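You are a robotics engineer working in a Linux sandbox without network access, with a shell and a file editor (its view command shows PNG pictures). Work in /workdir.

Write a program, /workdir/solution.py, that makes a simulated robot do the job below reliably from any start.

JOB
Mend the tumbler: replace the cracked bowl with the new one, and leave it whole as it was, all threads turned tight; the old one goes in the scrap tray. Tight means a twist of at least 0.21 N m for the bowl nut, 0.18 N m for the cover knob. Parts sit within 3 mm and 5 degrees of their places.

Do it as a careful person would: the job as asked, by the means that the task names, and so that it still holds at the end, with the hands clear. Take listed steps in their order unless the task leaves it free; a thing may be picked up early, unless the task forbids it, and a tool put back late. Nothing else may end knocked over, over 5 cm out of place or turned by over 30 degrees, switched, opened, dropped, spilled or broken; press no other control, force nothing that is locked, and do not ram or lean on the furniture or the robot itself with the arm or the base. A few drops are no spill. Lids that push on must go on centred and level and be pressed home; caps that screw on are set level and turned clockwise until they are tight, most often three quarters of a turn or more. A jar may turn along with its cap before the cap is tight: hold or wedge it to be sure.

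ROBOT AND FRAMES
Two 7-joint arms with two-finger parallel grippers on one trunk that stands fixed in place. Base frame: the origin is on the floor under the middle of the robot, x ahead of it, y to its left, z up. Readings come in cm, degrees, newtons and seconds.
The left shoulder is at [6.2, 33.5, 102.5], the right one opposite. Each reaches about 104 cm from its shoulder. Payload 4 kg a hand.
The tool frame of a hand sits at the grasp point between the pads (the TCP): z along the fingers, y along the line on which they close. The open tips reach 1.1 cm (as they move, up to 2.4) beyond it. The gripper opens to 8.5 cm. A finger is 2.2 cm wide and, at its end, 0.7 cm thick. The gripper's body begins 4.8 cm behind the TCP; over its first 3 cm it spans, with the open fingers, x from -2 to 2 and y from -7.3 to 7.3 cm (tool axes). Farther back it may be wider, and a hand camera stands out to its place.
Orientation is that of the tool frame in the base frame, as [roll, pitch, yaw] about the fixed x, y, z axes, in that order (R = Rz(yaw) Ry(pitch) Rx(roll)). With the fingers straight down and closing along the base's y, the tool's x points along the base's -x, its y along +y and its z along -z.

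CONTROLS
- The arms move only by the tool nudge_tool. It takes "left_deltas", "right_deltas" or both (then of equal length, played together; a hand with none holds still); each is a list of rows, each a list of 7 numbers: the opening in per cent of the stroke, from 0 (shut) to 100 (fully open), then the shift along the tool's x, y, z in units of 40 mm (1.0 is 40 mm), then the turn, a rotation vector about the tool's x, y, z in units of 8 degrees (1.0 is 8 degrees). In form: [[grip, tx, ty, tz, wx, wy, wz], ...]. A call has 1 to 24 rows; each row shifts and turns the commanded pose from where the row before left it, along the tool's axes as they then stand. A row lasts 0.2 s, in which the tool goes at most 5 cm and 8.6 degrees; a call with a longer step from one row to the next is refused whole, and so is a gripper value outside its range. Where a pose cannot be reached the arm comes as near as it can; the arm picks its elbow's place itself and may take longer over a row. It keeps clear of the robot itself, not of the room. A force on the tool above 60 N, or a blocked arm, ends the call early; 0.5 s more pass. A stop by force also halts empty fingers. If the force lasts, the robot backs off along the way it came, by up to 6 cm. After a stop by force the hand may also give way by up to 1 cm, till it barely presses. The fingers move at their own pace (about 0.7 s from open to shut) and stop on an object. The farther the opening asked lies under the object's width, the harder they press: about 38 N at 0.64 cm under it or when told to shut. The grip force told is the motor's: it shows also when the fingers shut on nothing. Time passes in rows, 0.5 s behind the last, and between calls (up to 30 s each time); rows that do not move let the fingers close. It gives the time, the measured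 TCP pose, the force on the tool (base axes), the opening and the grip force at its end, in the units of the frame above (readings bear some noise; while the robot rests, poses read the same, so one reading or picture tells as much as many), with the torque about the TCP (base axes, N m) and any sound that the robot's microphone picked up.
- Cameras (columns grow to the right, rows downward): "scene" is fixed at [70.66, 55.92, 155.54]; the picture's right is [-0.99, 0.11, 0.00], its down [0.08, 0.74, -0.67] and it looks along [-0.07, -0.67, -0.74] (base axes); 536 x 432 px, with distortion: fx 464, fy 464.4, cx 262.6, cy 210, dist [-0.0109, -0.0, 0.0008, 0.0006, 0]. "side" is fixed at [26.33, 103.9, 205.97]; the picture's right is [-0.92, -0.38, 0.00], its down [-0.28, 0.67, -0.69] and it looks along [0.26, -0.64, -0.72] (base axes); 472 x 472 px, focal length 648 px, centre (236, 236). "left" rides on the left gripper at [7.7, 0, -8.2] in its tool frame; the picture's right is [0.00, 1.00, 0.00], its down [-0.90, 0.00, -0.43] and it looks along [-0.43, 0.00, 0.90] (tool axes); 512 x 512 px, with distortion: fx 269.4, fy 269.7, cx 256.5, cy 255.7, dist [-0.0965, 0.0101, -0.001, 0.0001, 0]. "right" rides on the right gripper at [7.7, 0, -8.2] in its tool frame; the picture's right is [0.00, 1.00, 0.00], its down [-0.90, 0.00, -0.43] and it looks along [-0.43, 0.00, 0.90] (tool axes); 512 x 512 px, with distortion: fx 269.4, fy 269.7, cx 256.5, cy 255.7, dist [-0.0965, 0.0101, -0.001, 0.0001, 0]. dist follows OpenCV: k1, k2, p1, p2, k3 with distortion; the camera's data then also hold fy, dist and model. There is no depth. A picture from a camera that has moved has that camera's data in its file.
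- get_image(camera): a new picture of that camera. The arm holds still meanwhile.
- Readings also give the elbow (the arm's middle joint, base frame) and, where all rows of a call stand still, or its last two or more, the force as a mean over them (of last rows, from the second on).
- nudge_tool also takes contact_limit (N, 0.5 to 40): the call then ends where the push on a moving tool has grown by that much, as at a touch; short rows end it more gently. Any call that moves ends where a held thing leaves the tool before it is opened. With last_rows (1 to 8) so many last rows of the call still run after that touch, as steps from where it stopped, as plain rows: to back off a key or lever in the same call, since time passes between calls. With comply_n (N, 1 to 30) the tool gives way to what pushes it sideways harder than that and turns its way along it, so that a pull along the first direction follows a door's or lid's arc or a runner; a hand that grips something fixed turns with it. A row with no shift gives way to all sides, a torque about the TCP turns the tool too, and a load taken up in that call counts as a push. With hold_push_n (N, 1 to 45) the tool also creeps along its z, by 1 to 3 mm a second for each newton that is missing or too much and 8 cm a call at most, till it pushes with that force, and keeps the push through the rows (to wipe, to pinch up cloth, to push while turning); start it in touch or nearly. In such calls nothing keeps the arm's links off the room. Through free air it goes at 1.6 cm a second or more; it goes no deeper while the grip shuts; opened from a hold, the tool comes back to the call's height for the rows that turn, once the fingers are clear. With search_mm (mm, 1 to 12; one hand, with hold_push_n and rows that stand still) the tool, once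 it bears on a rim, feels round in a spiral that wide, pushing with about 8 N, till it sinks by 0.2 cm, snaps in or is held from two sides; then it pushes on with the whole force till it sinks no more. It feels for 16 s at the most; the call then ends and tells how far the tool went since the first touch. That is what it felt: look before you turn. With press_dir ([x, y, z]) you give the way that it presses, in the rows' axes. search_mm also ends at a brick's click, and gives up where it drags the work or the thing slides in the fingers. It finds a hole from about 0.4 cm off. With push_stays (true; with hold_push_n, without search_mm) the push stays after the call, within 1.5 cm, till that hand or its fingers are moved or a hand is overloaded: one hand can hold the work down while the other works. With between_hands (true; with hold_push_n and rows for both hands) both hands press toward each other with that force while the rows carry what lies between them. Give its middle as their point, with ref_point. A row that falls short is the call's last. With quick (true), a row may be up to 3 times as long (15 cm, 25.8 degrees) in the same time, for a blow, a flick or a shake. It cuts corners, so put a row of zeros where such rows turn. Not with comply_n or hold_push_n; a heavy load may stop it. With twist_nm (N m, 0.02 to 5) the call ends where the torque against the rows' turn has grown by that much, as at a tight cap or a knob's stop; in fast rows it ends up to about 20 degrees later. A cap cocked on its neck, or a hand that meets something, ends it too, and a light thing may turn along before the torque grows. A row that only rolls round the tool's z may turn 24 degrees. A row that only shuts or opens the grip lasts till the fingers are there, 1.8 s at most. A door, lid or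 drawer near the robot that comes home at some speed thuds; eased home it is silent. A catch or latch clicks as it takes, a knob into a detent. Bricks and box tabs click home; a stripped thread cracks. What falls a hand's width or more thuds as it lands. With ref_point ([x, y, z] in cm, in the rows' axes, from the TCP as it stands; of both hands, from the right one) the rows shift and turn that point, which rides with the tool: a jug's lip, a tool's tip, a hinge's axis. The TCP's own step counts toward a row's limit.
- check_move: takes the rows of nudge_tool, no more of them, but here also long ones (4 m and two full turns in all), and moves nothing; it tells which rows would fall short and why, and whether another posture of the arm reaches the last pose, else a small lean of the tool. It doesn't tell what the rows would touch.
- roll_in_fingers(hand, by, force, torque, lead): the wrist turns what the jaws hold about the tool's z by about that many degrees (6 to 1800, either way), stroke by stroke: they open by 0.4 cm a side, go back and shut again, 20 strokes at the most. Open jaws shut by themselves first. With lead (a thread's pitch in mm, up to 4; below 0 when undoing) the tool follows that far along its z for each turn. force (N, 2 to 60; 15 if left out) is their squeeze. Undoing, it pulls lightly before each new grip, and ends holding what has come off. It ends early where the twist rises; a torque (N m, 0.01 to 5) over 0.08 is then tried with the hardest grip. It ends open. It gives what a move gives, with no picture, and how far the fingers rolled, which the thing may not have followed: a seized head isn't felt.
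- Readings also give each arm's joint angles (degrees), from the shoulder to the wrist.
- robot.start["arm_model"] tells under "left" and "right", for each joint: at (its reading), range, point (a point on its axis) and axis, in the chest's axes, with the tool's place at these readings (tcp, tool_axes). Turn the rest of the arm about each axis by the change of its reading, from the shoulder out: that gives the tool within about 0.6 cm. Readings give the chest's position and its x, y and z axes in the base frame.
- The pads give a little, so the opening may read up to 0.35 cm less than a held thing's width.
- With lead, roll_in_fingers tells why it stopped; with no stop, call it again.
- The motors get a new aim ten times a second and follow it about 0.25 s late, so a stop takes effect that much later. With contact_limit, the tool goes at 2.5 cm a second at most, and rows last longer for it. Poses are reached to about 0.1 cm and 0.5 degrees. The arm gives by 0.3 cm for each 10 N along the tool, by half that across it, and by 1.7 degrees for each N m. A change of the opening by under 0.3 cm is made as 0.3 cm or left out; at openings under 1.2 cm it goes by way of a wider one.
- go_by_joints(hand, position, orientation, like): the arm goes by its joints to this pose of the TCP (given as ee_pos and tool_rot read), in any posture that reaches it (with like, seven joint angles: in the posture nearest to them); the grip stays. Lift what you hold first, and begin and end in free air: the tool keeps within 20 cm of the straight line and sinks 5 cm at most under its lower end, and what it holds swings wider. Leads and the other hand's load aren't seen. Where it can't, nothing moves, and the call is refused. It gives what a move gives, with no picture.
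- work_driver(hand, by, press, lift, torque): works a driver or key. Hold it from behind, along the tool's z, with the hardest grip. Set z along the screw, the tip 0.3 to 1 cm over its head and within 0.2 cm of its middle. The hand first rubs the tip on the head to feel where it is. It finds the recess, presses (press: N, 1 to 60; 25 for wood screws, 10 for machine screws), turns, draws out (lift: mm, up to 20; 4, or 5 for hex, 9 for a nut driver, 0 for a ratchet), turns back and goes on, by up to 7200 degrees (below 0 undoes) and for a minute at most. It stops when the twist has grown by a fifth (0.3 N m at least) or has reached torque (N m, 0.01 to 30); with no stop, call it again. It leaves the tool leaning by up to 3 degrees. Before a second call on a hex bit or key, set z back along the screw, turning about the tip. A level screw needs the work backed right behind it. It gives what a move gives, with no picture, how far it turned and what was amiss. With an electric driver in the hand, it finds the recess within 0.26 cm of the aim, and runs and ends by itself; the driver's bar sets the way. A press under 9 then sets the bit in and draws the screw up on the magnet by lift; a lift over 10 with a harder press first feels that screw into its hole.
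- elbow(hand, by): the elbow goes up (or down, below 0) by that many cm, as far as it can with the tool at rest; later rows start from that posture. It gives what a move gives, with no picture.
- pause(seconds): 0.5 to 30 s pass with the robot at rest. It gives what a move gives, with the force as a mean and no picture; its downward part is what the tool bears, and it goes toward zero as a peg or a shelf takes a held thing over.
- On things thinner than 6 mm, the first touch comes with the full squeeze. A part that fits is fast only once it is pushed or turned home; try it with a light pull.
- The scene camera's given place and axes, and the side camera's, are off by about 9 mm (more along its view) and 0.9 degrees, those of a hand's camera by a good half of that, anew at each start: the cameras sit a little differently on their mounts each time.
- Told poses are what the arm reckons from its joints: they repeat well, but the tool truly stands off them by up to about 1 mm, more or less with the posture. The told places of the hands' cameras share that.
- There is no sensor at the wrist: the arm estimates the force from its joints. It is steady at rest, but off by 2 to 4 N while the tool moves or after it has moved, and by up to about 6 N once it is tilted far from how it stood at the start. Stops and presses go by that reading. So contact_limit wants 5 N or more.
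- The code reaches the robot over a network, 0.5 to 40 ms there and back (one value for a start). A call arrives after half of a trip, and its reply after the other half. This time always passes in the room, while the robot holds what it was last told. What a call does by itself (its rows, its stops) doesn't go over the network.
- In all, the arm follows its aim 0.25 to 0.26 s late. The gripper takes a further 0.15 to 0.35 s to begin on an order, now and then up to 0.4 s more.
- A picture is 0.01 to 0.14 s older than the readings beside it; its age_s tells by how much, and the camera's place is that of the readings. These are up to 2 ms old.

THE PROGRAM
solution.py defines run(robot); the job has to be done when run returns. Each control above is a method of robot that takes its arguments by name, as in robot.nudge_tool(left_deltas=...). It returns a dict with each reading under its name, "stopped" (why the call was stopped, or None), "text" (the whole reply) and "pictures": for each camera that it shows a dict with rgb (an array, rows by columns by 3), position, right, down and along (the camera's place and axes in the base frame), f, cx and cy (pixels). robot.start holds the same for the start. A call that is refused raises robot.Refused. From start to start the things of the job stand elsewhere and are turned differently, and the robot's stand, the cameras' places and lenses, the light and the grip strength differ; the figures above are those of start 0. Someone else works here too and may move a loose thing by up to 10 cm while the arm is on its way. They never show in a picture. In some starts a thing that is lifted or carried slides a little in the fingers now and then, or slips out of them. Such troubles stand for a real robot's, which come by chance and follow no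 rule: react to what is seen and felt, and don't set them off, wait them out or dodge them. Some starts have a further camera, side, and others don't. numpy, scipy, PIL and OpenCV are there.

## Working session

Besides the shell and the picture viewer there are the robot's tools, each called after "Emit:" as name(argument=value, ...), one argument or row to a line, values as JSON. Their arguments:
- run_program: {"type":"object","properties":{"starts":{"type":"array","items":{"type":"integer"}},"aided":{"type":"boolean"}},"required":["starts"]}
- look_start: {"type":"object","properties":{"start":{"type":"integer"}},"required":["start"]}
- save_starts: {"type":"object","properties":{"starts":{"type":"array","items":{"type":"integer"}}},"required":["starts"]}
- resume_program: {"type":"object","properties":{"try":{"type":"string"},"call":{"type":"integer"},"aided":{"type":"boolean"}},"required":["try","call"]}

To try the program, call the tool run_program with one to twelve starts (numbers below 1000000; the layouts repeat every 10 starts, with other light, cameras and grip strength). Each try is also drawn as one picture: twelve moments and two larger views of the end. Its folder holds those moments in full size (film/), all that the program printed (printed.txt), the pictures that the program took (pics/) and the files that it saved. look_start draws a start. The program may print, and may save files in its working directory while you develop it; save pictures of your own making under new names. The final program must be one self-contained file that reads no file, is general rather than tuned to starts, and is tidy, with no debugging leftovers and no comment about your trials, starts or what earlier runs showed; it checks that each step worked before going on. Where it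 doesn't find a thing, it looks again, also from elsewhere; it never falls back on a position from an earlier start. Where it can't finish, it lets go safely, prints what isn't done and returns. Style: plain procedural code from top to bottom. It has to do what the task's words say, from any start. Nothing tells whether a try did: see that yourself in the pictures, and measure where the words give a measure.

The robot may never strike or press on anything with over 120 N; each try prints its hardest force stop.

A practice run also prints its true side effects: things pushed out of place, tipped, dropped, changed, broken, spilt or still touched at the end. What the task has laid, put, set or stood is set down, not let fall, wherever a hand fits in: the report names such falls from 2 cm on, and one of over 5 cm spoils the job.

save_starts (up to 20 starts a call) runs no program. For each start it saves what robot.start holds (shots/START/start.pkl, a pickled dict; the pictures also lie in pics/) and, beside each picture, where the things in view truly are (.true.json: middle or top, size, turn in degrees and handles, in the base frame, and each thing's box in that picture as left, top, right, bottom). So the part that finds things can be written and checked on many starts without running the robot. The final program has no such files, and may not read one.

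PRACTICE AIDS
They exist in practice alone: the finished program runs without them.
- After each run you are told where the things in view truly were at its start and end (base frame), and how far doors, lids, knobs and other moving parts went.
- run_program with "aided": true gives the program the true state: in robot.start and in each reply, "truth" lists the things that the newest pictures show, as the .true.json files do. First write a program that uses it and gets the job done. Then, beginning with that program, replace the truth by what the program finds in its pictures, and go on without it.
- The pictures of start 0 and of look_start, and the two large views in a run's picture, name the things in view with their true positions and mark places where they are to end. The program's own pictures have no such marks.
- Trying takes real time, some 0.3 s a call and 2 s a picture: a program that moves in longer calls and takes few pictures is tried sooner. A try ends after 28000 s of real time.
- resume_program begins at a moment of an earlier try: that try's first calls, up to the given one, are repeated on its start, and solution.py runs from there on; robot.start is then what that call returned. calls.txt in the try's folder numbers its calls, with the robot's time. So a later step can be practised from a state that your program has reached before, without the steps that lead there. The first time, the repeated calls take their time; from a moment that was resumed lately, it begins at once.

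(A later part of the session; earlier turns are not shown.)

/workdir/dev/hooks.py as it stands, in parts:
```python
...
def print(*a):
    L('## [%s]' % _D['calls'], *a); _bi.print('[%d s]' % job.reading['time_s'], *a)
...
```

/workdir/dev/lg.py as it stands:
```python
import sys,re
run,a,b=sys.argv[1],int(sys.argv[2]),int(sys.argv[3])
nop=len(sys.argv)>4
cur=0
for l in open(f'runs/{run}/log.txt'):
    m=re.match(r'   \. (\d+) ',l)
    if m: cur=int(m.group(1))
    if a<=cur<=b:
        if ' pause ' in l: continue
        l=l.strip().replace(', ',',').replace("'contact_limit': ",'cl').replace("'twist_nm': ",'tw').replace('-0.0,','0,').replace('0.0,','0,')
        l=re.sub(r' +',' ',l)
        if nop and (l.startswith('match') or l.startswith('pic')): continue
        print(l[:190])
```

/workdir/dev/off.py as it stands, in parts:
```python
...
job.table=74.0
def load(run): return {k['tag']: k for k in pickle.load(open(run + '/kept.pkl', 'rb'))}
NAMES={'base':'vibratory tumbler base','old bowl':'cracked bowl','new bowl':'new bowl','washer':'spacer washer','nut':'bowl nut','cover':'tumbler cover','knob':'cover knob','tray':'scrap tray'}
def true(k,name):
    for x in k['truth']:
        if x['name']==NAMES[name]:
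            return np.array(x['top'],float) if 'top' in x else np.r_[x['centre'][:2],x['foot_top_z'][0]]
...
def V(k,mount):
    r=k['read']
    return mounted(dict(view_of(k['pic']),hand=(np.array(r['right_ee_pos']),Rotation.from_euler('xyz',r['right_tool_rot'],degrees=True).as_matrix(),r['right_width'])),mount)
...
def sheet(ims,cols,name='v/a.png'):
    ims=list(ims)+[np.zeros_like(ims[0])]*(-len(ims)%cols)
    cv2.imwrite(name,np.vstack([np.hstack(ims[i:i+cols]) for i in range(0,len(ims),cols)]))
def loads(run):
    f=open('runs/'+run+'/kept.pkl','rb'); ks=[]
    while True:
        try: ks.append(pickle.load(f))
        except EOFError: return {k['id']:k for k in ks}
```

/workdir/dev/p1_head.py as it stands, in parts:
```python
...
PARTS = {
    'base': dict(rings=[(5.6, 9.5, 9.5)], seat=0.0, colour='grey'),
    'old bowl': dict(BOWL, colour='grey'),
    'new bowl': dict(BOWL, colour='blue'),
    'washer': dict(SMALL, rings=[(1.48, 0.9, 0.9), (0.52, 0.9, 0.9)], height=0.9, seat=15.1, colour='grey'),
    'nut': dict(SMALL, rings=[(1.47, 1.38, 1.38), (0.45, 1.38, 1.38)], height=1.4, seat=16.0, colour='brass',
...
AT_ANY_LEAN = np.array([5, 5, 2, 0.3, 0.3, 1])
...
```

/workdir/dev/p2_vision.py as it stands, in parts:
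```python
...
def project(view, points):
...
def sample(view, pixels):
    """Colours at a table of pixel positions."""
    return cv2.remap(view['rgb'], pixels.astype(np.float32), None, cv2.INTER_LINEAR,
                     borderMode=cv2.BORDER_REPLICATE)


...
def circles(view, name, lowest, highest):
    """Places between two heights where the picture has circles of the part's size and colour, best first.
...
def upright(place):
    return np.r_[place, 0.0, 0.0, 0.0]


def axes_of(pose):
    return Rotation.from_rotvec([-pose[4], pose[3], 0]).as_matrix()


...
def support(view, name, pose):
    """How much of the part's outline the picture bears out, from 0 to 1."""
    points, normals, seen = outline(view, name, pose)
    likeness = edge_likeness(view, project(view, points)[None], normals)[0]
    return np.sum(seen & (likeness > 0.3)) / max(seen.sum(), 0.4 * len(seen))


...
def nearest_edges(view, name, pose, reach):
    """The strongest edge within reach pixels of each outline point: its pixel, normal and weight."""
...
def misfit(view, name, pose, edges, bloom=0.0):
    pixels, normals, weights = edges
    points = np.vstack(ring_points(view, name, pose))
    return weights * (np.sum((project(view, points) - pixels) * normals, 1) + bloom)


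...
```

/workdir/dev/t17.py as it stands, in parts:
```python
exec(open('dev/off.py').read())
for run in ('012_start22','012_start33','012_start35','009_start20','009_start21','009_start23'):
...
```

View /workdir/v/a.png

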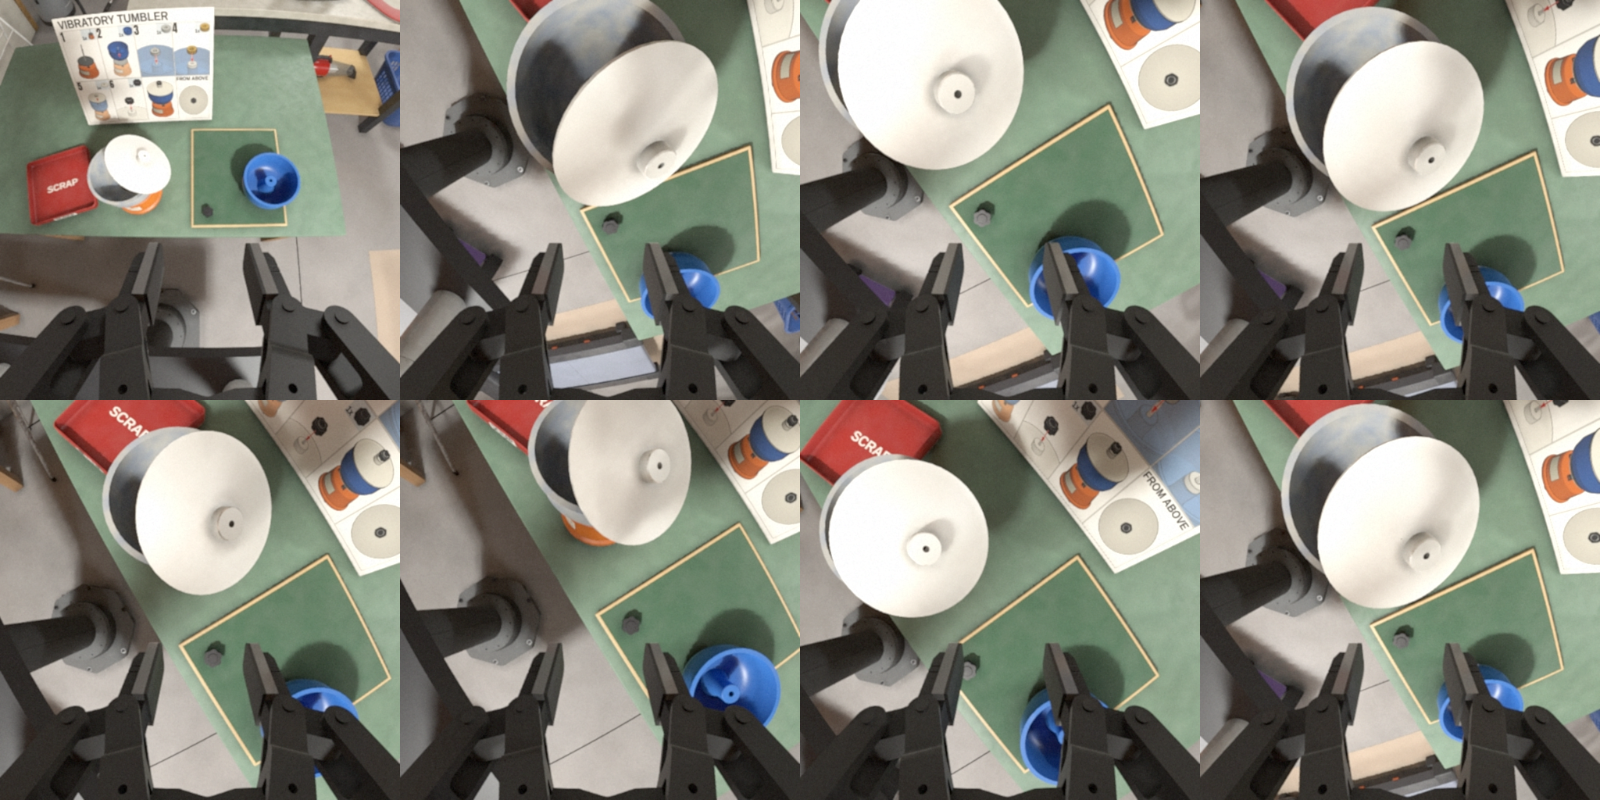

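```bash
cd /workdir && python3 dev/lg.py 013_start37 96 128 | grep -v "^pic" | cut -c1-175 | head -60
```

```text
. 97 n x4 g55 [-6.51,6.64,-0.32,-0.71,7.98,10.15] t219 p[61.68,-20.77,101.73] r[-179.8,-8.1,57.8] F[-0.6,1.1,0.0] T0.03 w4.72
match cover pic 16 near [ 65.31 -14.7 73.94] -> None true [63.7 -9.5 83.7] ttilt 37.0
match cover pic 16 near [62.68 -7.43 90.58] -> [62.738 -7.513 90.812 0. -0. 0. ] sup 0.76 err [-0.96 1.99 7.11] ttilt 37.0
. 99 n x3 g55 [4.93,-4.95,0.69,0.98,0,-6.97] t224 p[59.86,-14.07,101.73] r[-179.9,-7.9,64.6] F[-1.0,0.8,-0.4] T0.06 w4.72
match cover pic 17 near [62.74 -7.51 90.81] -> None true [63.7 -9.5 83.7] ttilt 37.0
. 101 n x3 g55 [-5.45,-1.13,-1.33,-1.38,16.99,4.66] t234 p[56.31,-18.58,101.74] r[179.8,-25.0,59.8] F[-0.8,0.7,-0.5] T-0.08 w4.72
match cover pic 18 near [ 65.31 -14.7 73.94] -> None true [63.7 -9.5 83.7] ttilt 37.0
. 103 n x3 g55 [-5.03,-3.0,-2.35,-0.64,0,1.37] t245 p[50.88,-21.8,101.74] r[179.7,-25.1,58.6] F[-0.2,1.3,0.3] T-0.1 w4.72
match cover pic 19 near [ 65.31 -14.7 73.94] -> None true [63.7 -9.5 83.7] ttilt 37.0
. 105 n x5 g55 [6.95,11.4,3.24,-1.7,0,3.65] t255 p[64.7,-21.59,101.76] r[-179.7,-25.1,54.3] F[-2.6,0,0.2] T-0.29 w4.72
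match cover pic 20 near [ 65.31 -14.7 73.94] -> None true [63.7 -9.5 83.7] ttilt 37.0
match cover pic 20 near [62.51 -6.65 90.74] -> [62.976 -8.007 90.783 0.089 -0.229 0. ] sup 0.86 err [-0.72 1.49 7.08] ttilt 37.0
. 107 n x3 g55 [3.36,-7.69,1.12,2.82,-16.96,-9.51] t263 p[60.07,-14.5,101.81] r[180,-8.0,64.3] F[-2.0,-0.4,-0.3] T-0.06 w4.72
match cover pic 21 near [62.98 -8.01 90.78] -> None true [63.7 -9.5 83.7] ttilt 37.0
. 109 n x6 g55 [12.26,-12.47,3.47,4.56,16.89,-15.38] t273 p[52.45,1.72,101.74] r[180,-24.6,80.3] F[1.0,0.1,0.0] T-0.12 w4.72
match cover pic 22 near [ 65.31 -14.7 73.94] -> None true [63.7 -9.5 83.7] ttilt 37.0
match cover pic 22 near [61.55 -4.19 89.29] -> [61.467 -4.3 89.632 0. -0. 0. ] sup 0.92 err [-2.23 5.2 5.93] ttilt 37.0
match old bowl pic 22 near [61.49 -4.34 83.44] -> [61.487 -4.317 83.461 0. -0. 0. ] sup 0.93 err [-0.01 -0.02 -0.04]
match cover pic 22 near [61.72 -4.52 85.34] -> [61.684 -4.577 85.325 -0. 0. 0. ] sup 0.71 err [-2.02 4.92 1.63] ttilt 37.0
match old bowl pic 22 near [61.49 -4.34 83.44] -> [61.487 -4.317 83.461 0. -0. 0. ] sup 0.93 err [-0.01 -0.02 -0.04]
match cover pic 22 near [71.8 -9.6 73.94] -> [71.597 -9.714 74.234 0. 0. 0. ] sup 0.80 err [ 7.9 -0.21 -9.47] ttilt 37.0
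match old bowl pic 22 near [61.49 -4.34 83.44] -> [61.487 -4.317 83.461 0. -0. 0. ] sup 0.93 err [-0.01 -0.02 -0.04]
match cover pic 22 near [64.45 -4.88 84.47] -> [64.582 -5.089 84.158 -0. 0. 0. ] sup 0.70 err [0.88 4.41 0.46] ttilt 37.0
match old bowl pic 22 near [61.49 -4.34 83.44] -> [61.487 -4.317 83.461 0. -0. 0. ] sup 0.93 err [-0.01 -0.02 -0.04]
match cover pic 22 near [61.38 -4.19 89.3 ] -> [62.055 -4.427 88.653 0.128 -0.013 0. ] sup 0.81 err [-1.64 5.07 4.95] ttilt 37.0
match old bowl pic 22 near [61.49 -4.34 83.44] -> [61.487 -4.317 83.461 0. -0. 0. ] sup 0.93 err [-0.01 -0.02 -0.04]
match cover pic 22 near [61.43 -4.31 89.3 ] -> [62.339 -5.361 87.554 0.008 0.013 0. ] sup 0.93 err [-1.36 4.14 3.85] ttilt 37.0
match old bowl pic 22 near [61.49 -4.34 83.44] -> [61.487 -4.317 83.461 0. -0. 0. ] sup 0.93 err [-0.01 -0.02 -0.04]
match cover pic 22 near [61.55 -4.36 89.3 ] -> [62.386 -5.412 88.193 -0.057 0.089 0. ] sup 0.82 err [-1.31 4.09 4.49] ttilt 37.0
match old bowl pic 22 near [61.49 -4.34 83.44] -> [61.487 -4.317 83.461 0. -0. 0. ] sup 0.93 err [-0.01 -0.02 -0.04]
match cover pic 22 near [61.67 -4.31 89.3 ] -> [61.544 -4.135 88.513 -0.182 -0.02 0. ] sup 0.85 err [-2.16 5.37 4.81] ttilt 37.0
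match old bowl pic 22 near [61.49 -4.34 83.44] -> [61.487 -4.317 83.461 0. -0. 0. ] sup 0.93 err [-0.01 -0.02 -0.04]
match cover pic 22 near [61.72 -4.19 89.3 ] -> [62.369 -5.266 89.305 -0.194 0.11 0. ] sup 0.76 err [-1.33 4.23 5.61] ttilt 37.0
match old bowl pic 22 near [61.49 -4.34 83.44] -> [61.487 -4.317 83.461 0. -0. 0. ] sup 0.93 err [-0.01 -0.02 -0.04]
match cover pic 22 near [61.67 -4.07 89.3 ] -> [62.343 -4.981 89.381 -0.141 -0.003 0. ] sup 0.71 err [-1.36 4.52 5.68] ttilt 37.0
match old bowl pic 22 near [61.49 -4.34 83.44] -> [61.487 -4.317 83.461 0. -0. 0. ] sup 0.93 err [-0.01 -0.02 -0.04]
match cover pic 22 near [61.55 -4.03 89.3 ] -> [61.473 -4.293 89.569 -0.003 -0.012 0. ] sup 0.92 err [-2.23 5.21 5.87] ttilt 37.0
match old bowl pic 22 near [61.49 -4.34 83.44] -> [61.487 -4.317 83.461 0. -0. 0. ] sup 0.93 err [-0.01 -0.02 -0.04]
match cover pic 22 near [61.43 -4.07 89.3 ] -> [61.389 -4.121 88.791 0.059 -0.117 0. ] sup 0.82 err [-2.31 5.38 5.09] ttilt 37.0
match old bowl pic 22 near [61.49 -4.34 83.44] -> [61.487 -4.317 83.461 0. -0. 0. ] sup 0.93 err [-0.01 -0.02 -0.04]
match cover pic 22 near [61.55 -4.56 89.37] -> [62.373 -5.434 88.332 -0.054 0.121 0. ] sup 0.84 err [-1.33 4.07 4.63] ttilt 37.0
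match old bowl pic 22 near [61.49 -4.34 83.44] -> [61.487 -4.317 83.461 0. -0. 0. ] sup 0.93 err [-0.01 -0.02 -0.04]
match cover pic 22 near [61.81 -4.46 89.37] -> [62.325 -5.318 89.676 -0.259 0.259 0. ] sup 0.79 err [-1.38 4.18 5.98] ttilt 37.0
match old bowl pic 22 near [61.49 -4.34 83.44] -> [61.487 -4.317 83.461 0. -0. 0. ] sup 0.93 err [-0.01 -0.02 -0.04]
match cover pic 22 near [61.55 -4.52 85.35] -> [62.072 -5.531 85.564 0.185 -0.062 0. ] sup 0.82 err [-1.63 3.97 1.86] ttilt 37.0
match old bowl pic 22 near [61.49 -4.34 83.44] -> [61.487 -4.317 83.461 0. -0. 0. ] sup 0.93 err [-0.01 -0.02 -0.04]
match cover pic 22 near [61.6 -4.64 85.35] -> [62.118 -5.78 85.425 0.177 -0.01 0. ] sup 0.73 err [-1.58 3.72 1.73] ttilt 37.0
match old bowl pic 22 near [61.49 -4.34 83.44] -> [61.487 -4.317 83.461 0. -0. 0. ] sup 0.93 err [-0.01 -0.02 -0.04]
match cover pic 22 near [61.72 -4.69 85.35] -> [62.181 -5.661 85.912 0.142 -0.008 0. ] sup 0.69 err [-1.52 3.84 2.21] ttilt 37.0
match old bowl pic 22 near [61.49 -4.34 83.44] -> [61.487 -4.317 83.461 0. -0. 0. ] sup 0.93 err [-0.01 -0.02 -0.04]
match cover pic 22 near [61.84 -4.64 85.35] -> [62.855 -5.486 86.236 -0.074 -0.031 0. ] sup 0.81 err [-0.84 4.01 2.54] ttilt 37.0
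match old bowl pic 22 near [61.49 -4.34 83.44] -> [61.487 -4.317 83.461 0. -0. 0. ] sup 0.93 err [-0.01 -0.02 -0.04]
match cover pic 22 near [61.89 -4.52 85.35] -> [62.427 -5.385 87.325 -0.005 0.006 0. ] sup 0.93 err [-1.27 4.11 3.62] ttilt 37.0
match old bowl pic 22 near [61.49 -4.34 83.44] -> [61.487 -4.317 83.461 0. -0. 0. ] sup 0.93 err [-0.01 -0.02 -0.04]
match cover pic 22 near [61.84 -4.4 85.35] -> [62.355 -5.366 87.521 0.007 0.013 0. ] sup 0.93 err [-1.35 4.13 3.82] ttilt 37.0
match old bowl pic 22 near [61.49 -4.34 83.44] -> [61.487 -4.317 83.461 0. -0. 0. ] sup 0.93 err [-0.01 -0.02 -0.04]
match cover pic 22 near [61.72 -4.36 85.35] -> [62.357 -5.347 87.343 0.011 -0.009 0. ] sup 0.93 err [-1.34 4.15 3.64] ttilt 37.0
match old bowl pic 22 near [61.49 -4.34 83.44] -> [61.487 -4.317 83.461 0. -0. 0. ] sup 0.93 err [-0.01 -0.02 -0.04]
match cover pic 22 near [61.6 -4.4 85.35] -> [62.076 -5.257 85.919 0.167 -0.115 0. ] sup 0.82 err [-1.62 4.24 2.22] ttilt 37.0
match old bowl pic 22 near [61.49 -4.34 83.44] -> [61.487 -4.317 83.461 0. -0. 0. ] sup 0.93 err [-0.01 -0.02 -0.04]
```

```bash
cd /workdir && python3 dev/lg.py 013_start37 109 128 x | cut -c1-175 | head -40; python3 dev/lg.py 013_start37 150 159 x | cut -c1-175 | head -20; grep -n "fell short\|could not\|out of reach" runs/013_start37/calls.txt | head -5 | cut -c1-300; cat dev/kin.py
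```

```text
. 109 n x6 g55 [12.26,-12.47,3.47,4.56,16.89,-15.38] t273 p[52.45,1.72,101.74] r[180,-24.6,80.3] F[1.0,0.1,0.0] T-0.12 w4.72
. 111 n x5 g55 [2.77,13.12,1.29,-3.02,0,6.48] t282 p[65.92,1.85,101.76] r[-179.7,-25.0,73.2] F[-0.6,1.3,0.9] T-0.21 w4.72
. 113 n x9 g55 [-21.62,2.46,-10.08,-8.82,0,18.92] t290 p[57.54,-20.81,101.71] r[-179.9,-25.0,52.1] F[-1.8,1.9,-0.4] T-0.15 w4.72
. 114 n x8 g55 [-19.49,10.19,-7.1,-8.47,0,18.16] t292 p[49.46,-42.53,99.92] r[180,-25.1,32.0] F[-1.5,1.6,-1.2] T-0.1 w4.72
. 116 n x9 g55 [20.42,-10.63,6.28,6.81,-5.86,-19.76] t303 p[58.51,-20.33,101.78] r[179.0,-18.9,53.3] F[-0.8,-0.3,-1.3] T-0.08 w4.72
. 117 n x8 g55 [21.83,-2.47,6.32,6.53,-5.63,-18.97] t305 p[67.02,0.93,101.73] r[-179.9,-13.0,73.0] F[-0.5,0,-0.4] T-0.15 w4.72
. 119 n x6 g55 [-15.04,-4.03,-2.89,-1.06,-5.0,5.72] t315 p[58.16,-12.24,101.77] r[-180,-8.3,67.3] F[0,-0.3,-0.9] T-0.01 w4.72
. 121 n x3 g55 [-7.06,5.19,-1.15,-2.71,4.72,9.15] t326 p[59.73,-20.86,101.77] r[179.1,-13.0,58.2] F[-1.5,1.7,-0.3] T-0.07 w4.72
. 122 n x8 g55 [-13.3,17.43,-2.03,-6.78,11.8,22.87] t328 p[63.54,-42.65,99.88] r[-179.9,-25.0,33.9] F[-1.7,2.7,-1.1] T-0.35 w4.72
. 124 n x14 g55 [26.89,2.46,30.06,9.16,17.88,-13.58] t340 p[92.19,-20.06,90.32] r[179.9,-41.8,48.9] F[-3.7,-0.2,1.2] T-0.35 w4.68
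AIM off [-2.41 -1.72 0.78] False
. 125 n x2 g55 [1.61,0.7,2.51,0.98,1.2,-0.97] t341 p[92.41,-19.88,90.18] r[179.9,-42.4,48.8] F[-3.1,0,0.9] T-0.24 w4.72
AIM off [-2.19 -1.54 0.64] False
. 126 n x1 g55 [1.49,0.63,2.23,1.06,0.6,-1.04] t342 p[92.54,-19.67,90.08] r[179.6,-42.5,49.3] F[-3.3,1.0,1.2] T-0.24 w4.68
AIM off [-2.06 -1.33 0.54] False
. 127 n x1 g55 [1.37,0.68,1.99,1.02,0.5,-0.67] t343 p[92.63,-19.52,90.02] r[179.4,-42.6,49.3] F[-3.3,0.1,0.7] T-0.37 w4.72
AIM off [-1.97 -1.18 0.48] False
## [127] Setback: the arm fell short of its aim.
. 128 n x14 g55 [-15.17,-8.0,-34.89,-25.21,-21.39,42.26] t347 p[59.93,-27.09,111.92] r[179.9,-20.1,0.2] F[-1.7,0,-1.4] T-0.02 w4.72
. 150 n x9 g55 [0.55,26.5,0.26,-10.23,0,21.95] t435 p[55.12,-19.48,101.82] r[-179.6,-25.0,-31.4] F[-1.1,-0.7,-2.2] T-0.07 w4.72
. 151 n x7 g55 [5.45,17.03,4.53,-7.06,0,15.14] t437 p[49.88,-37.06,99.96] r[-180,-25.0,-47.9] F[-1.2,0.6,-2.4] T0.06 w4.72
. 153 n x5 g55 [8.63,-10.14,4.02,0.76,0,-1.64] t446 p[63.93,-37.12,100.03] r[180,-25.0,-46.3] F[-1.2,0.5,-1.9] T0.03 w4.72
. 155 n x13 g55 [4.26,-33.73,15.76,8.7,17.89,-12.89] t458 p[92.33,-19.92,90.32] r[-179.5,-42.0,-32.2] F[-1.1,-0.3,-2.2] T0.02 w4.72
AIM off [-2.44 -1.47 0.78] False
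. 156 n x1 g55 [0.43,-2.53,1.46,0.57,0.99,-1.17] t459 p[92.49,-19.8,90.22] r[-179.5,-42.0,-31.7] F[-1.2,-0.1,-1.1] T0.01 w4.72
AIM off [-2.28 -1.35 0.68] False
. 157 n x1 g55 [0.46,-2.33,1.35,0.23,1.0,-0.8] t461 p[92.68,-19.62,90.13] r[-179.4,-42.5,-31.7] F[-1.5,-0.2,-1.7] T-0.02 w4.72
AIM off [-2.09 -1.17 0.59] False
. 158 n x1 g55 [0.46,-2.08,1.24,0.14,0.5,-0.8] t462 p[92.81,-19.54,90.05] r[-179.3,-42.6,-31.2] F[-2.5,-0.5,-1.5] T0.05 w4.68
AIM off [-1.96 -1.09 0.51] False
## [158] Setback: the arm fell short of its aim.
. 159 n x14 g55 [-13.05,16.54,-33.38,15.63,-22.19,-26.69] t466 p[59.95,-26.95,111.95] r[-179.8,-19.9,-0.2] F[-2.2,-0.1,-1.7] T-0.06 w4.72
import pickle,numpy as np,glob
from scipy.spatial.transform import Rotation as R
from scipy.optimize import minimize
s=pickle.load(open('/workdir/shots/0/start.pkl','rb')); m=s['arm_model']['right']
J=[dict(at=m['at'][i],range=m['range'][i],point=m['point'][i],axis=m['axis'][i]) for i in range(7)]
def fk(q):
    p=np.array(m['tcp'],float); A=np.array(m['tool_axes'],float)
    for j,a in list(zip(J,q))[::-1]:
        r=R.from_rotvec(np.array(j['axis'])/np.linalg.norm(j['axis'])*np.radians(a-j['at'])).as_matrix()
        p=np.array(j['point'])+r@(p-np.array(j['point'])); A=A@r.T
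    return p+s['chest position'],A
if __name__=='__main__':
    for j in J: print(j)
    print(fk(np.array(m['at'],float)))
    for x,y in ((70.2,-12.2),(72,-12),(74,-12)):
        def cons(q):
            p,A=fk(q); return np.r_[p[:2]-[x,y],A[2][:2]*10]
        best=minimize(lambda q:-fk(q)[0][2],[6.8,57.7,-39.5,36.4,32.5,92.2,35.3],constraints=dict(type='eq',fun=cons),bounds=[j['range'] for j in J],method='SLSQP',options=dict(maxiter=500))
        p,A=fk(best.x); print(p.round(2),best.x.round(0),np.linalg.norm(p+[0,0,31]-[6.2,-33.5,102.5]))
```

```bash
cd /workdir && python3 - <<'E'
import json,glob
for s in range(10):
    things={}
    for f in glob.glob(f'shots/{s}/**/*.true.json',recursive=True):
        t=json.load(open(f)); t=t.get('things',t) if isinstance(t,dict) else t
        for x in t: things[x['name']]=x
    out=[]
    for n,x in things.items():
        c=x.get('centre',x.get('top'))
        if c and (c[2]>72) and 40<c[0]<110 and -100<c[1]<50 and n not in('cracked bowl','spacer washer','bowl nut','tumbler cover','cover knob'):
            out.append('%s %s %s y%s'%(n[:14],c,x.get('size') if 'base' not in n and 'bowl' not in n and 'tray' not in n else '',x.get('yaw',x.get('turn'))))
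    print(s,' | '.join(out))
E
```

```text
0 vibratory tumb [68.4, -13.6, 84.3]  y-85.0 | new bowl [63.5, -35.1, 78.4]  y-175.0 | scrap tray [63.1, 14.2, 75.3]  y-96.0 | tumbler parts  [66.6, -44.8, 74.4] [28.0, 32.0, 0.9] y-87.0
1 vibratory tumb [70.2, -12.2, 84.3]  y-34.0 | new bowl [58.8, -52.4, 78.4]  y60.0 | scrap tray [70.6, 15.6, 74.4]  y-86.0
2 vibratory tumb [66.4, -14.6, 84.3]  y-105.0 | new bowl [73.7, -40.1, 78.4]  y81.0 | scrap tray [71.1, 11.3, 74.4]  y-77.0
3 vibratory tumb [69.8, -11.2, 84.3]  y-93.0 | new bowl [59.2, -40.2, 78.4]  y66.0 | scrap tray [64.3, 13.8, 75.3]  y-86.0
4 vibratory tumb [62.0, -6.5, 84.3]  y-57.0 | new bowl [58.9, -31.7, 78.4]  y-91.0 | scrap tray [63.6, 16.8, 74.4]  y-98.0
5 vibratory tumb [68.0, -18.4, 84.3]  y-88.0 | new bowl [65.5, -57.7, 78.4]  y103.0 | scrap tray [75.5, 11.7, 74.4]  y-86.0
6 vibratory tumb [68.3, -15.9, 84.3]  y-68.0 | new bowl [63.3, -49.6, 78.4]  y43.0 | scrap tray [72.9, 10.2, 74.4]  y-115.0
7 vibratory tumb [61.5, -4.3, 84.3]  y-107.0 | new bowl [63.0, -42.3, 78.4]  y-53.0 | scrap tray [63.5, 20.8, 75.3]  y-73.0
8 vibratory tumb [69.5, -13.2, 84.3]  y-88.0 | new bowl [74.2, -36.9, 78.4]  y132.0 | scrap tray [71.5, 10.7, 74.4]  y-83.0
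9 vibratory tumb [67.9, -15.7, 84.3]  y-123.0 | new bowl [65.0, -52.0, 78.4]  y-141.0 | scrap tray [75.4, 8.4, 74.4]  y-94.0
```

```bash
cd /workdir && ls runs | tr '\n' ' '; python3 - <<'E'
exec(open('dev/off.py').read())
import glob,os
ims=[];done=set()
for r in sorted(glob.glob('runs/01[0-3]_*'))[::-1]:
    s=int(r.split('start')[1])%10
    if s in done or not os.path.exists(r+'/kept.pkl'): continue
    try: ks=loads(r[5:])
    except Exception: continue
    k=[k for k in ks.values() if 'survey' in k['tag']]
    if not k: continue
    k=k[min(1,len(k)-1)]; done.add(s)
    v=V(k,k['mount'])
    X,Y=np.meshgrid(np.arange(115,40,-0.25),np.arange(40,-85,-0.25),indexing='ij')
    im=sample(v,project(v,np.dstack([X,Y,np.full(X.shape,74.)])))[...,::-1].clip(0,255).astype(np.uint8).copy()
    for x in (50,80,90,100): cv2.line(im,(0,(115-x)*4),(500,(115-x)*4),(255,255,0),1); cv2.putText(im,str(x),(2,(115-x)*4-2),0,0.4,(255,255,0))
    cv2.putText(im,r[5:],(30,12),0,0.5,(0,0,255))
    ims.append(im)
sheet(ims,3)
E
```

```text
002_start0 003_start0 004_start0 005_start0 006_start0 006_start1 006_start2 006_start3 006_start4 006_start5 006_start6 006_start7 006_start8 006_start9 007_start0 008_start0 008_start1 008_start17 008_start19 008_start2 008_start3 008_start4 008_start5 008_start6 008_start7 008_start8 008_start9 009_start20 009_start21 009_start22 009_start23 010_start20 010_start21 010_start22 010_start23 011_start22 011_start24 011_start25 011_start26 011_start27 011_start28 011_start29 011_start30 011_start31 011_start32 011_start33 011_start34 012_start22 012_start33 012_start35 012_start36 013_start36 013_start37 013_start38 013_start39 
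```

View /workdir/v/a.png

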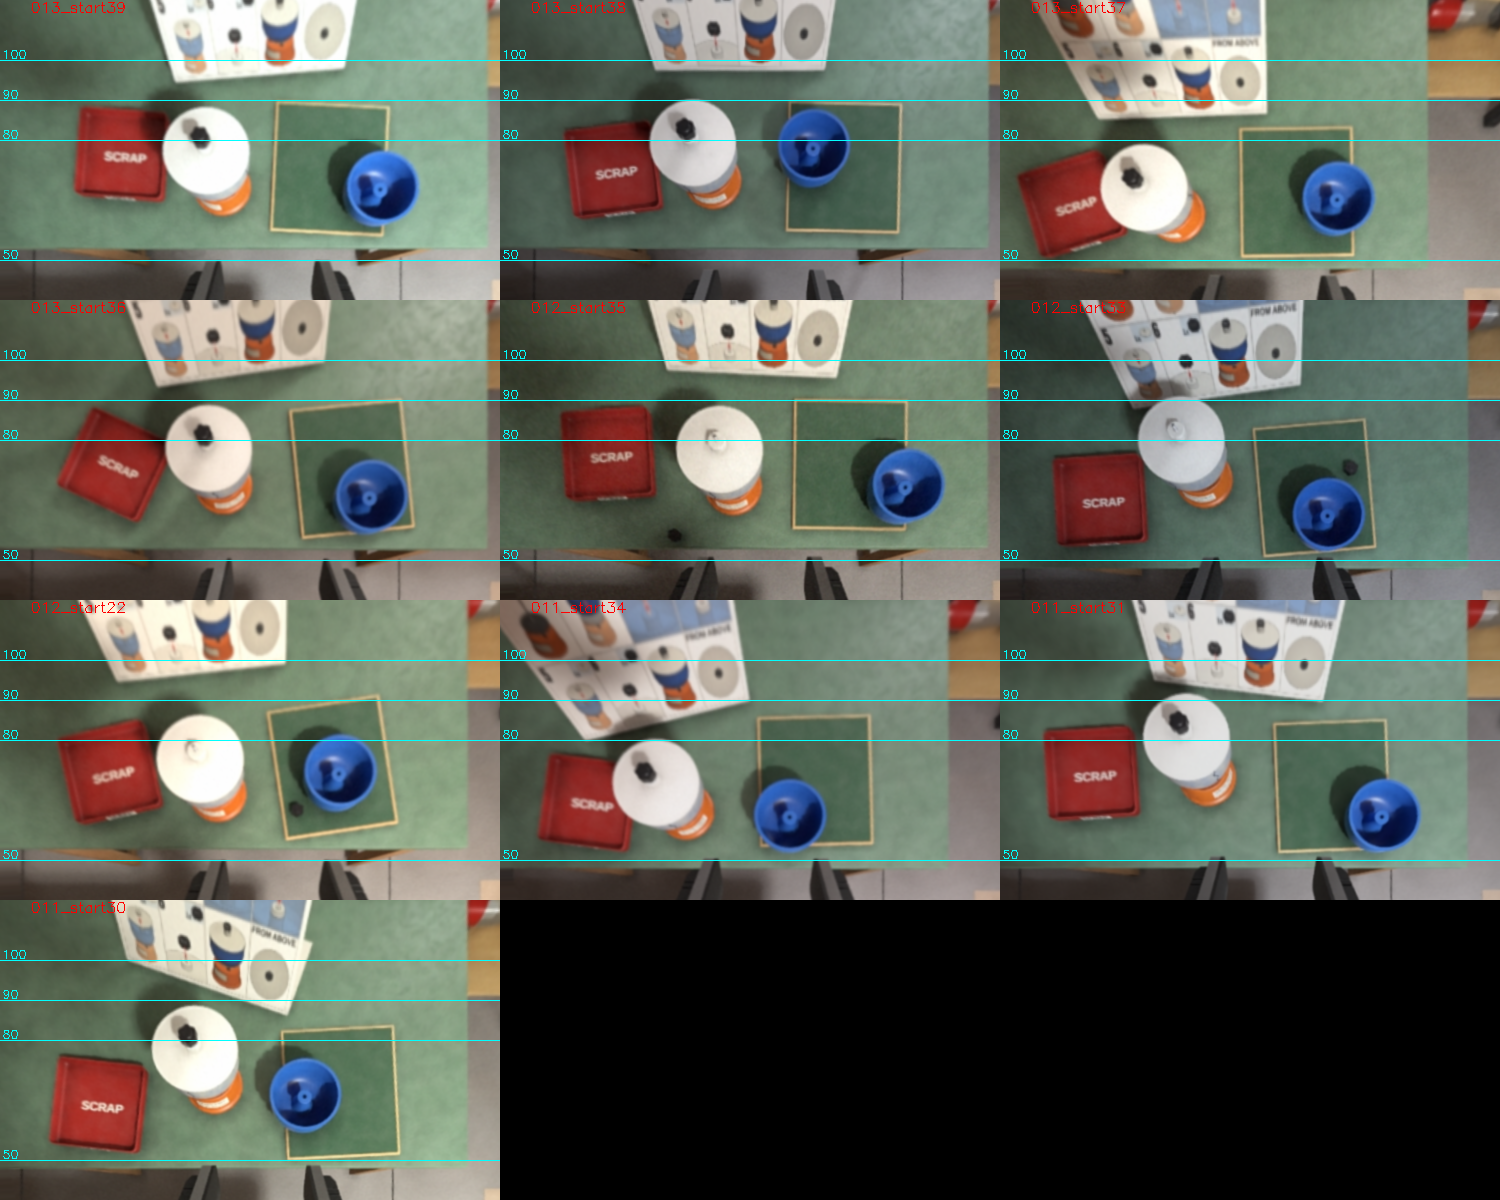

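```bash
cd /workdir && mkdir -p dev/bak2 && cp dev/p?_*.py dev/bak2/ && cat dev/t15.py | head -40; cat > dev/t16.py <<'E'
exec(open('dev/off.py').read())
def fit2(views, name, guesses, leeway, reaches):
    first = pose = guesses[0]
    for reach in reaches:
        edges = [nearest_edges(view, name, guess, reach) for view, guess in zip(views, guesses)]
        pose = least_squares(
            lambda p: np.concatenate([misfit(v, name, p, e) for v, e in zip(views, edges)]
                                     + [0.3 * (p - first) / leeway]),
            pose, loss='cauchy', f_scale=reach / 5, x_scale=np.minimum(leeway, 1), max_nfev=25).x
        guesses = [pose] * len(views)
    return pose
def lean5(name,pose):
    out=[]
    for lean in ([0,0],[.45,0],[-.45,0],[0,.45],[0,-.45]):
        other=np.r_[pose[:3],lean,0]; other[:3]+=PARTS[name]['rings'][0][2]*(axes_of(pose)-axes_of(other))[:,2]; out.append(other)
    return out
ks=loads('013_start37')
for i in range(14,26):
    k=ks[i]; v=V(k,k['mount']); t0=time.time()
    cs=circles(v,'cover',74,74+20.6); t1=time.time()
    res=[]
    for n,c in enumerate(cs[:3]):
        for g in lean5('cover',upright(c)):
            p=fit2([v],'cover',[g],AT_ANY_LEAN,(30,20,10,5,3,1.5)); res.append((support(v,'cover',p),n,p))
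    res.sort(key=lambda r:-r[0])
    print(i,k['tag'][-18:],len(cs),'%.1f %.1f'%(t1-t0,time.time()-t1),[('%.2f'%s,n,p[:5].round(2).tolist()) for s,n,p in res[:3]])
E
python3 dev/t16.py
```

```text
exec(open('dev/off.py').read())
run=sys.argv[1]
ks=loads(run); known={}
for i,k in ks.items():
    for n in PARTS:
        try: t=true(k,n)
        except Exception: t=None
        if t is not None: known[n]=t
    if k['camera']!='right' or k['held'] or 'look_down' not in k['tag'] or i<8: continue
    if (i%6 or i>66) and not(54<=i<=61 and run.endswith('22')): continue
    v=V(k,k['mount']); job.axis=known['base']; job.places={n:p for n,p in known.items() if n!='base' and apart(p,job.axis)>1}
    out=[]; job.false_leads=[]; job.stack=['base']+[n for n,p in known.items() if n!='base' and apart(p,job.axis)<=1]
    if 'old bowl' in job.places and job.places['old bowl'][2]>76: job.places['old bowl'][2]=74.4
    for n in ('knob','nut','washer','cover'):
        p=sight(v,n,job.axis+[-30,0,0],74,74+ROD_TOP)
        t=known.get(n)
        vis=t is not None and in_sight(v,t[None]+[0,0,1])[0] and (apart(t,job.axis)>1 or n=='cover')
        if p is None: out.append(n+(':MISS %.0f'%apart(t,v['at']) if vis else ':-'))
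        elif t is not None and np.linalg.norm(np.cross(p[:3]-t,(t-v['at'])/np.linalg.norm(t-v['at'])))<(1.2 if n!='cover' else 2): out.append(n+':ok%.2f dz%.1f'%(support(v,n,p),p[2]-t[2]))
        else: out.append(n+':FALSE%.2f %s'%(support(v,n,p),p[:3].round(1)))
    print(run[-2:],i,k['step'],out,'%.0f'%time.process_time(),flush=True)
14 e/map_bench/survey 6 3.2 4.3 [('1.00', 0, [63.04, -8.67, 90.64, 0.24, -0.61]), ('1.00', 1, [63.04, -8.67, 90.65, 0.24, -0.61]), ('1.00', 1, [63.04, -8.66, 90.64, 0.24, -0.6])]
15 find_rod/look_down 6 5.6 4.9 [('0.52', 0, [65.65, -8.09, 84.77, 0.07, -0.52]), ('0.49', 0, [68.91, -7.93, 77.77, -0.09, -0.3]), ('0.48', 1, [61.51, -4.16, 92.12, -0.35, 0.3])]
16 /examine/look_down 6 5.1 3.9 [('1.00', 0, [63.23, -8.58, 90.42, 0.25, -0.6]), ('1.00', 1, [63.23, -8.58, 90.42, 0.25, -0.6]), ('0.79', 0, [62.7, -7.53, 90.84, -0.02, -0.04])]
17 /examine/look_down 6 4.5 3.2 [('1.00', 2, [63.2, -8.58, 90.4, 0.25, -0.6]), ('1.00', 2, [63.2, -8.58, 90.4, 0.25, -0.6]), ('1.00', 2, [63.2, -8.58, 90.4, 0.25, -0.6])]
18 p/locate/look_down 6 3.8 3.7 [('1.00', 0, [63.17, -8.56, 90.42, 0.24, -0.6]), ('1.00', 0, [63.17, -8.56, 90.42, 0.24, -0.6]), ('1.00', 0, [63.17, -8.56, 90.42, 0.24, -0.6])]
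19 p/locate/look_down 6 5.0 3.8 [('1.00', 0, [63.16, -8.53, 90.42, 0.24, -0.6]), ('1.00', 0, [63.16, -8.53, 90.42, 0.24, -0.6]), ('0.70', 1, [61.09, -8.45, 93.35, 0.2, -0.44])]
20 p/locate/look_down 6 4.5 3.4 [('0.86', 0, [62.98, -8.01, 90.78, 0.09, -0.23]), ('0.86', 0, [62.98, -8.01, 90.78, 0.09, -0.23]), ('0.86', 0, [62.98, -8.01, 90.78, 0.09, -0.23])]
21 /examine/look_down 6 5.0 4.6 [('1.00', 2, [63.24, -8.57, 90.43, 0.25, -0.6]), ('1.00', 2, [63.22, -8.55, 90.42, 0.25, -0.59]), ('1.00', 2, [63.23, -8.57, 90.43, 0.25, -0.6])]
22 p/locate/look_down 6 4.6 4.4 [('0.86', 0, [62.19, -4.52, 89.03, 0.05, 0.09]), ('0.86', 1, [62.19, -4.52, 89.02, 0.05, 0.09]), ('0.84', 1, [62.19, -4.52, 89.04, 0.05, 0.09])]
23 p/locate/look_down 6 5.1 3.9 [('0.54', 0, [92.64, -0.86, 76.31, -1.02, 0.21]), ('0.53', 0, [92.64, -0.87, 76.32, -1.02, 0.21]), ('0.48', 0, [92.89, -0.89, 76.38, -0.31, 0.07])]
24 p/locate/look_down 6 5.2 4.1 [('0.69', 0, [64.24, 19.82, 55.37, 0.28, 0.4]), ('0.64', 1, [68.0, 4.64, 73.67, 0.15, 0.04]), ('0.63', 1, [70.98, 10.35, 67.05, 0.09, 0.16])]
25 /examine/look_down 6 4.8 4.2 [('0.57', 1, [59.64, -4.99, 80.46, 0.01, -0.3]), ('0.55', 1, [58.91, -5.35, 80.01, 0.18, -0.27]), ('0.55', 1, [60.4, -5.29, 79.19, -0.19, -0.29])]
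```

```bash
cd /workdir && ls dev; for f in dev/x_*.py; do [ $f != dev/x_drop.py ] && echo "== $f" && head -20 $f; done | head -70; sed -n 85,92p runs/013_start38/calls.txt | cut -c1-160; ls runs/013_start36 runs/013_start37 | tr '\n' ' '
```

```text
bak1
bak2
base.py
build.sh
e1.py
e2.py
e3.py
e4.py
e5.py
e6.py
e7.py
ed.py
hooks.py
kin.py
lg.py
mont.py
names.py
off.py
p1_head.py
p2_vision.py
p3_motion.py
p4_task.py
show.py
t1.py
t10.py
t11.py
t12.py
t13.py
t14.py
t15.py
t16.py
t17.py
t2.py
t3.py
t4.py
t5.py
t6.py
t7.py
t8.py
t9.py
tw.py
vis.py
x_carry.py
x_drop.py
x_strip.py
== dev/x_carry.py

def _rel(tag):
    job.robot.get_image(camera='scene')
    tcp, tool = tool_pose()
    for x in _D['truth']:
        if x['name'] == 'new bowl':
            L('X', tag, 't', job.reading['time_s'], 'rel', (np.array(x['centre']) - tcp).round(2), 'at', x['centre'], 'tilt', x['tilt'], 'w', job.reading['right_width'], 'g', job.reading['right_grasp_force'])

def _carry(name):
    _rel('before')
    pick_up(name)
    home = job.spot
    _rel('gripped')
    feel_to(cruise_heights()[0], pace=0.5, force=12)
    _rel('lifted')
    tcp, tool = job.aim
    go(tcp + [-8, -8, 8], tool); go(tcp, tool)
    _rel('carried')
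    job.spot = home
    lay_down()
== dev/x_strip.py

def comes_free():
    z = tool_pose()[0][2]
    for k in (1, 2):
        feel_to(tool_pose()[0][2] + 0.35, pace=0.1, force=7)
        L('  PULL', k, 'rise %.2f' % (tool_pose()[0][2] - z), job.reading['right_wrist_force'])
        if tool_pose()[0][2] - z < 0.35 * k - 0.19:
            return False
    return True

def _yaws(name):
    look('scene')
    out = {x['name']: x['yaw'] for x in _D['truth'] if x['name'] in (_NAMES[name], _NAMES['base'], _NAMES['cover'], _NAMES['old bowl'])}
    return out

def _run(robot):
    begin(robot)
    persist(find_tumbler, 'cover')
    name = 'knob' if job.axis[0] < 69.2 else 'nut'
    if name == 'nut':
85 216.0 s nudge_tool
86 217.6 s nudge_tool
87 218.9 s nudge_tool
88 221.3 s nudge_tool
89 223.9 s go_by_joints
90 224.0 s get_image
91 226.3 s go_by_joints
92 229.9 s nudge_tool
runs/013_start36: calls.txt film film.png kept.pkl log.txt pics printed.txt solution.py state_0.pkl state_120.pkl state_154.pkl state_17.pkl state_233.pkl state_279.pkl state_319.pkl state_330.pkl state_396.pkl state_598.pkl  runs/013_start37: calls.txt film film.png kept.pkl log.txt pics printed.txt solution.py state_0.pkl state_17.pkl state_303.pkl state_72.pkl 
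```

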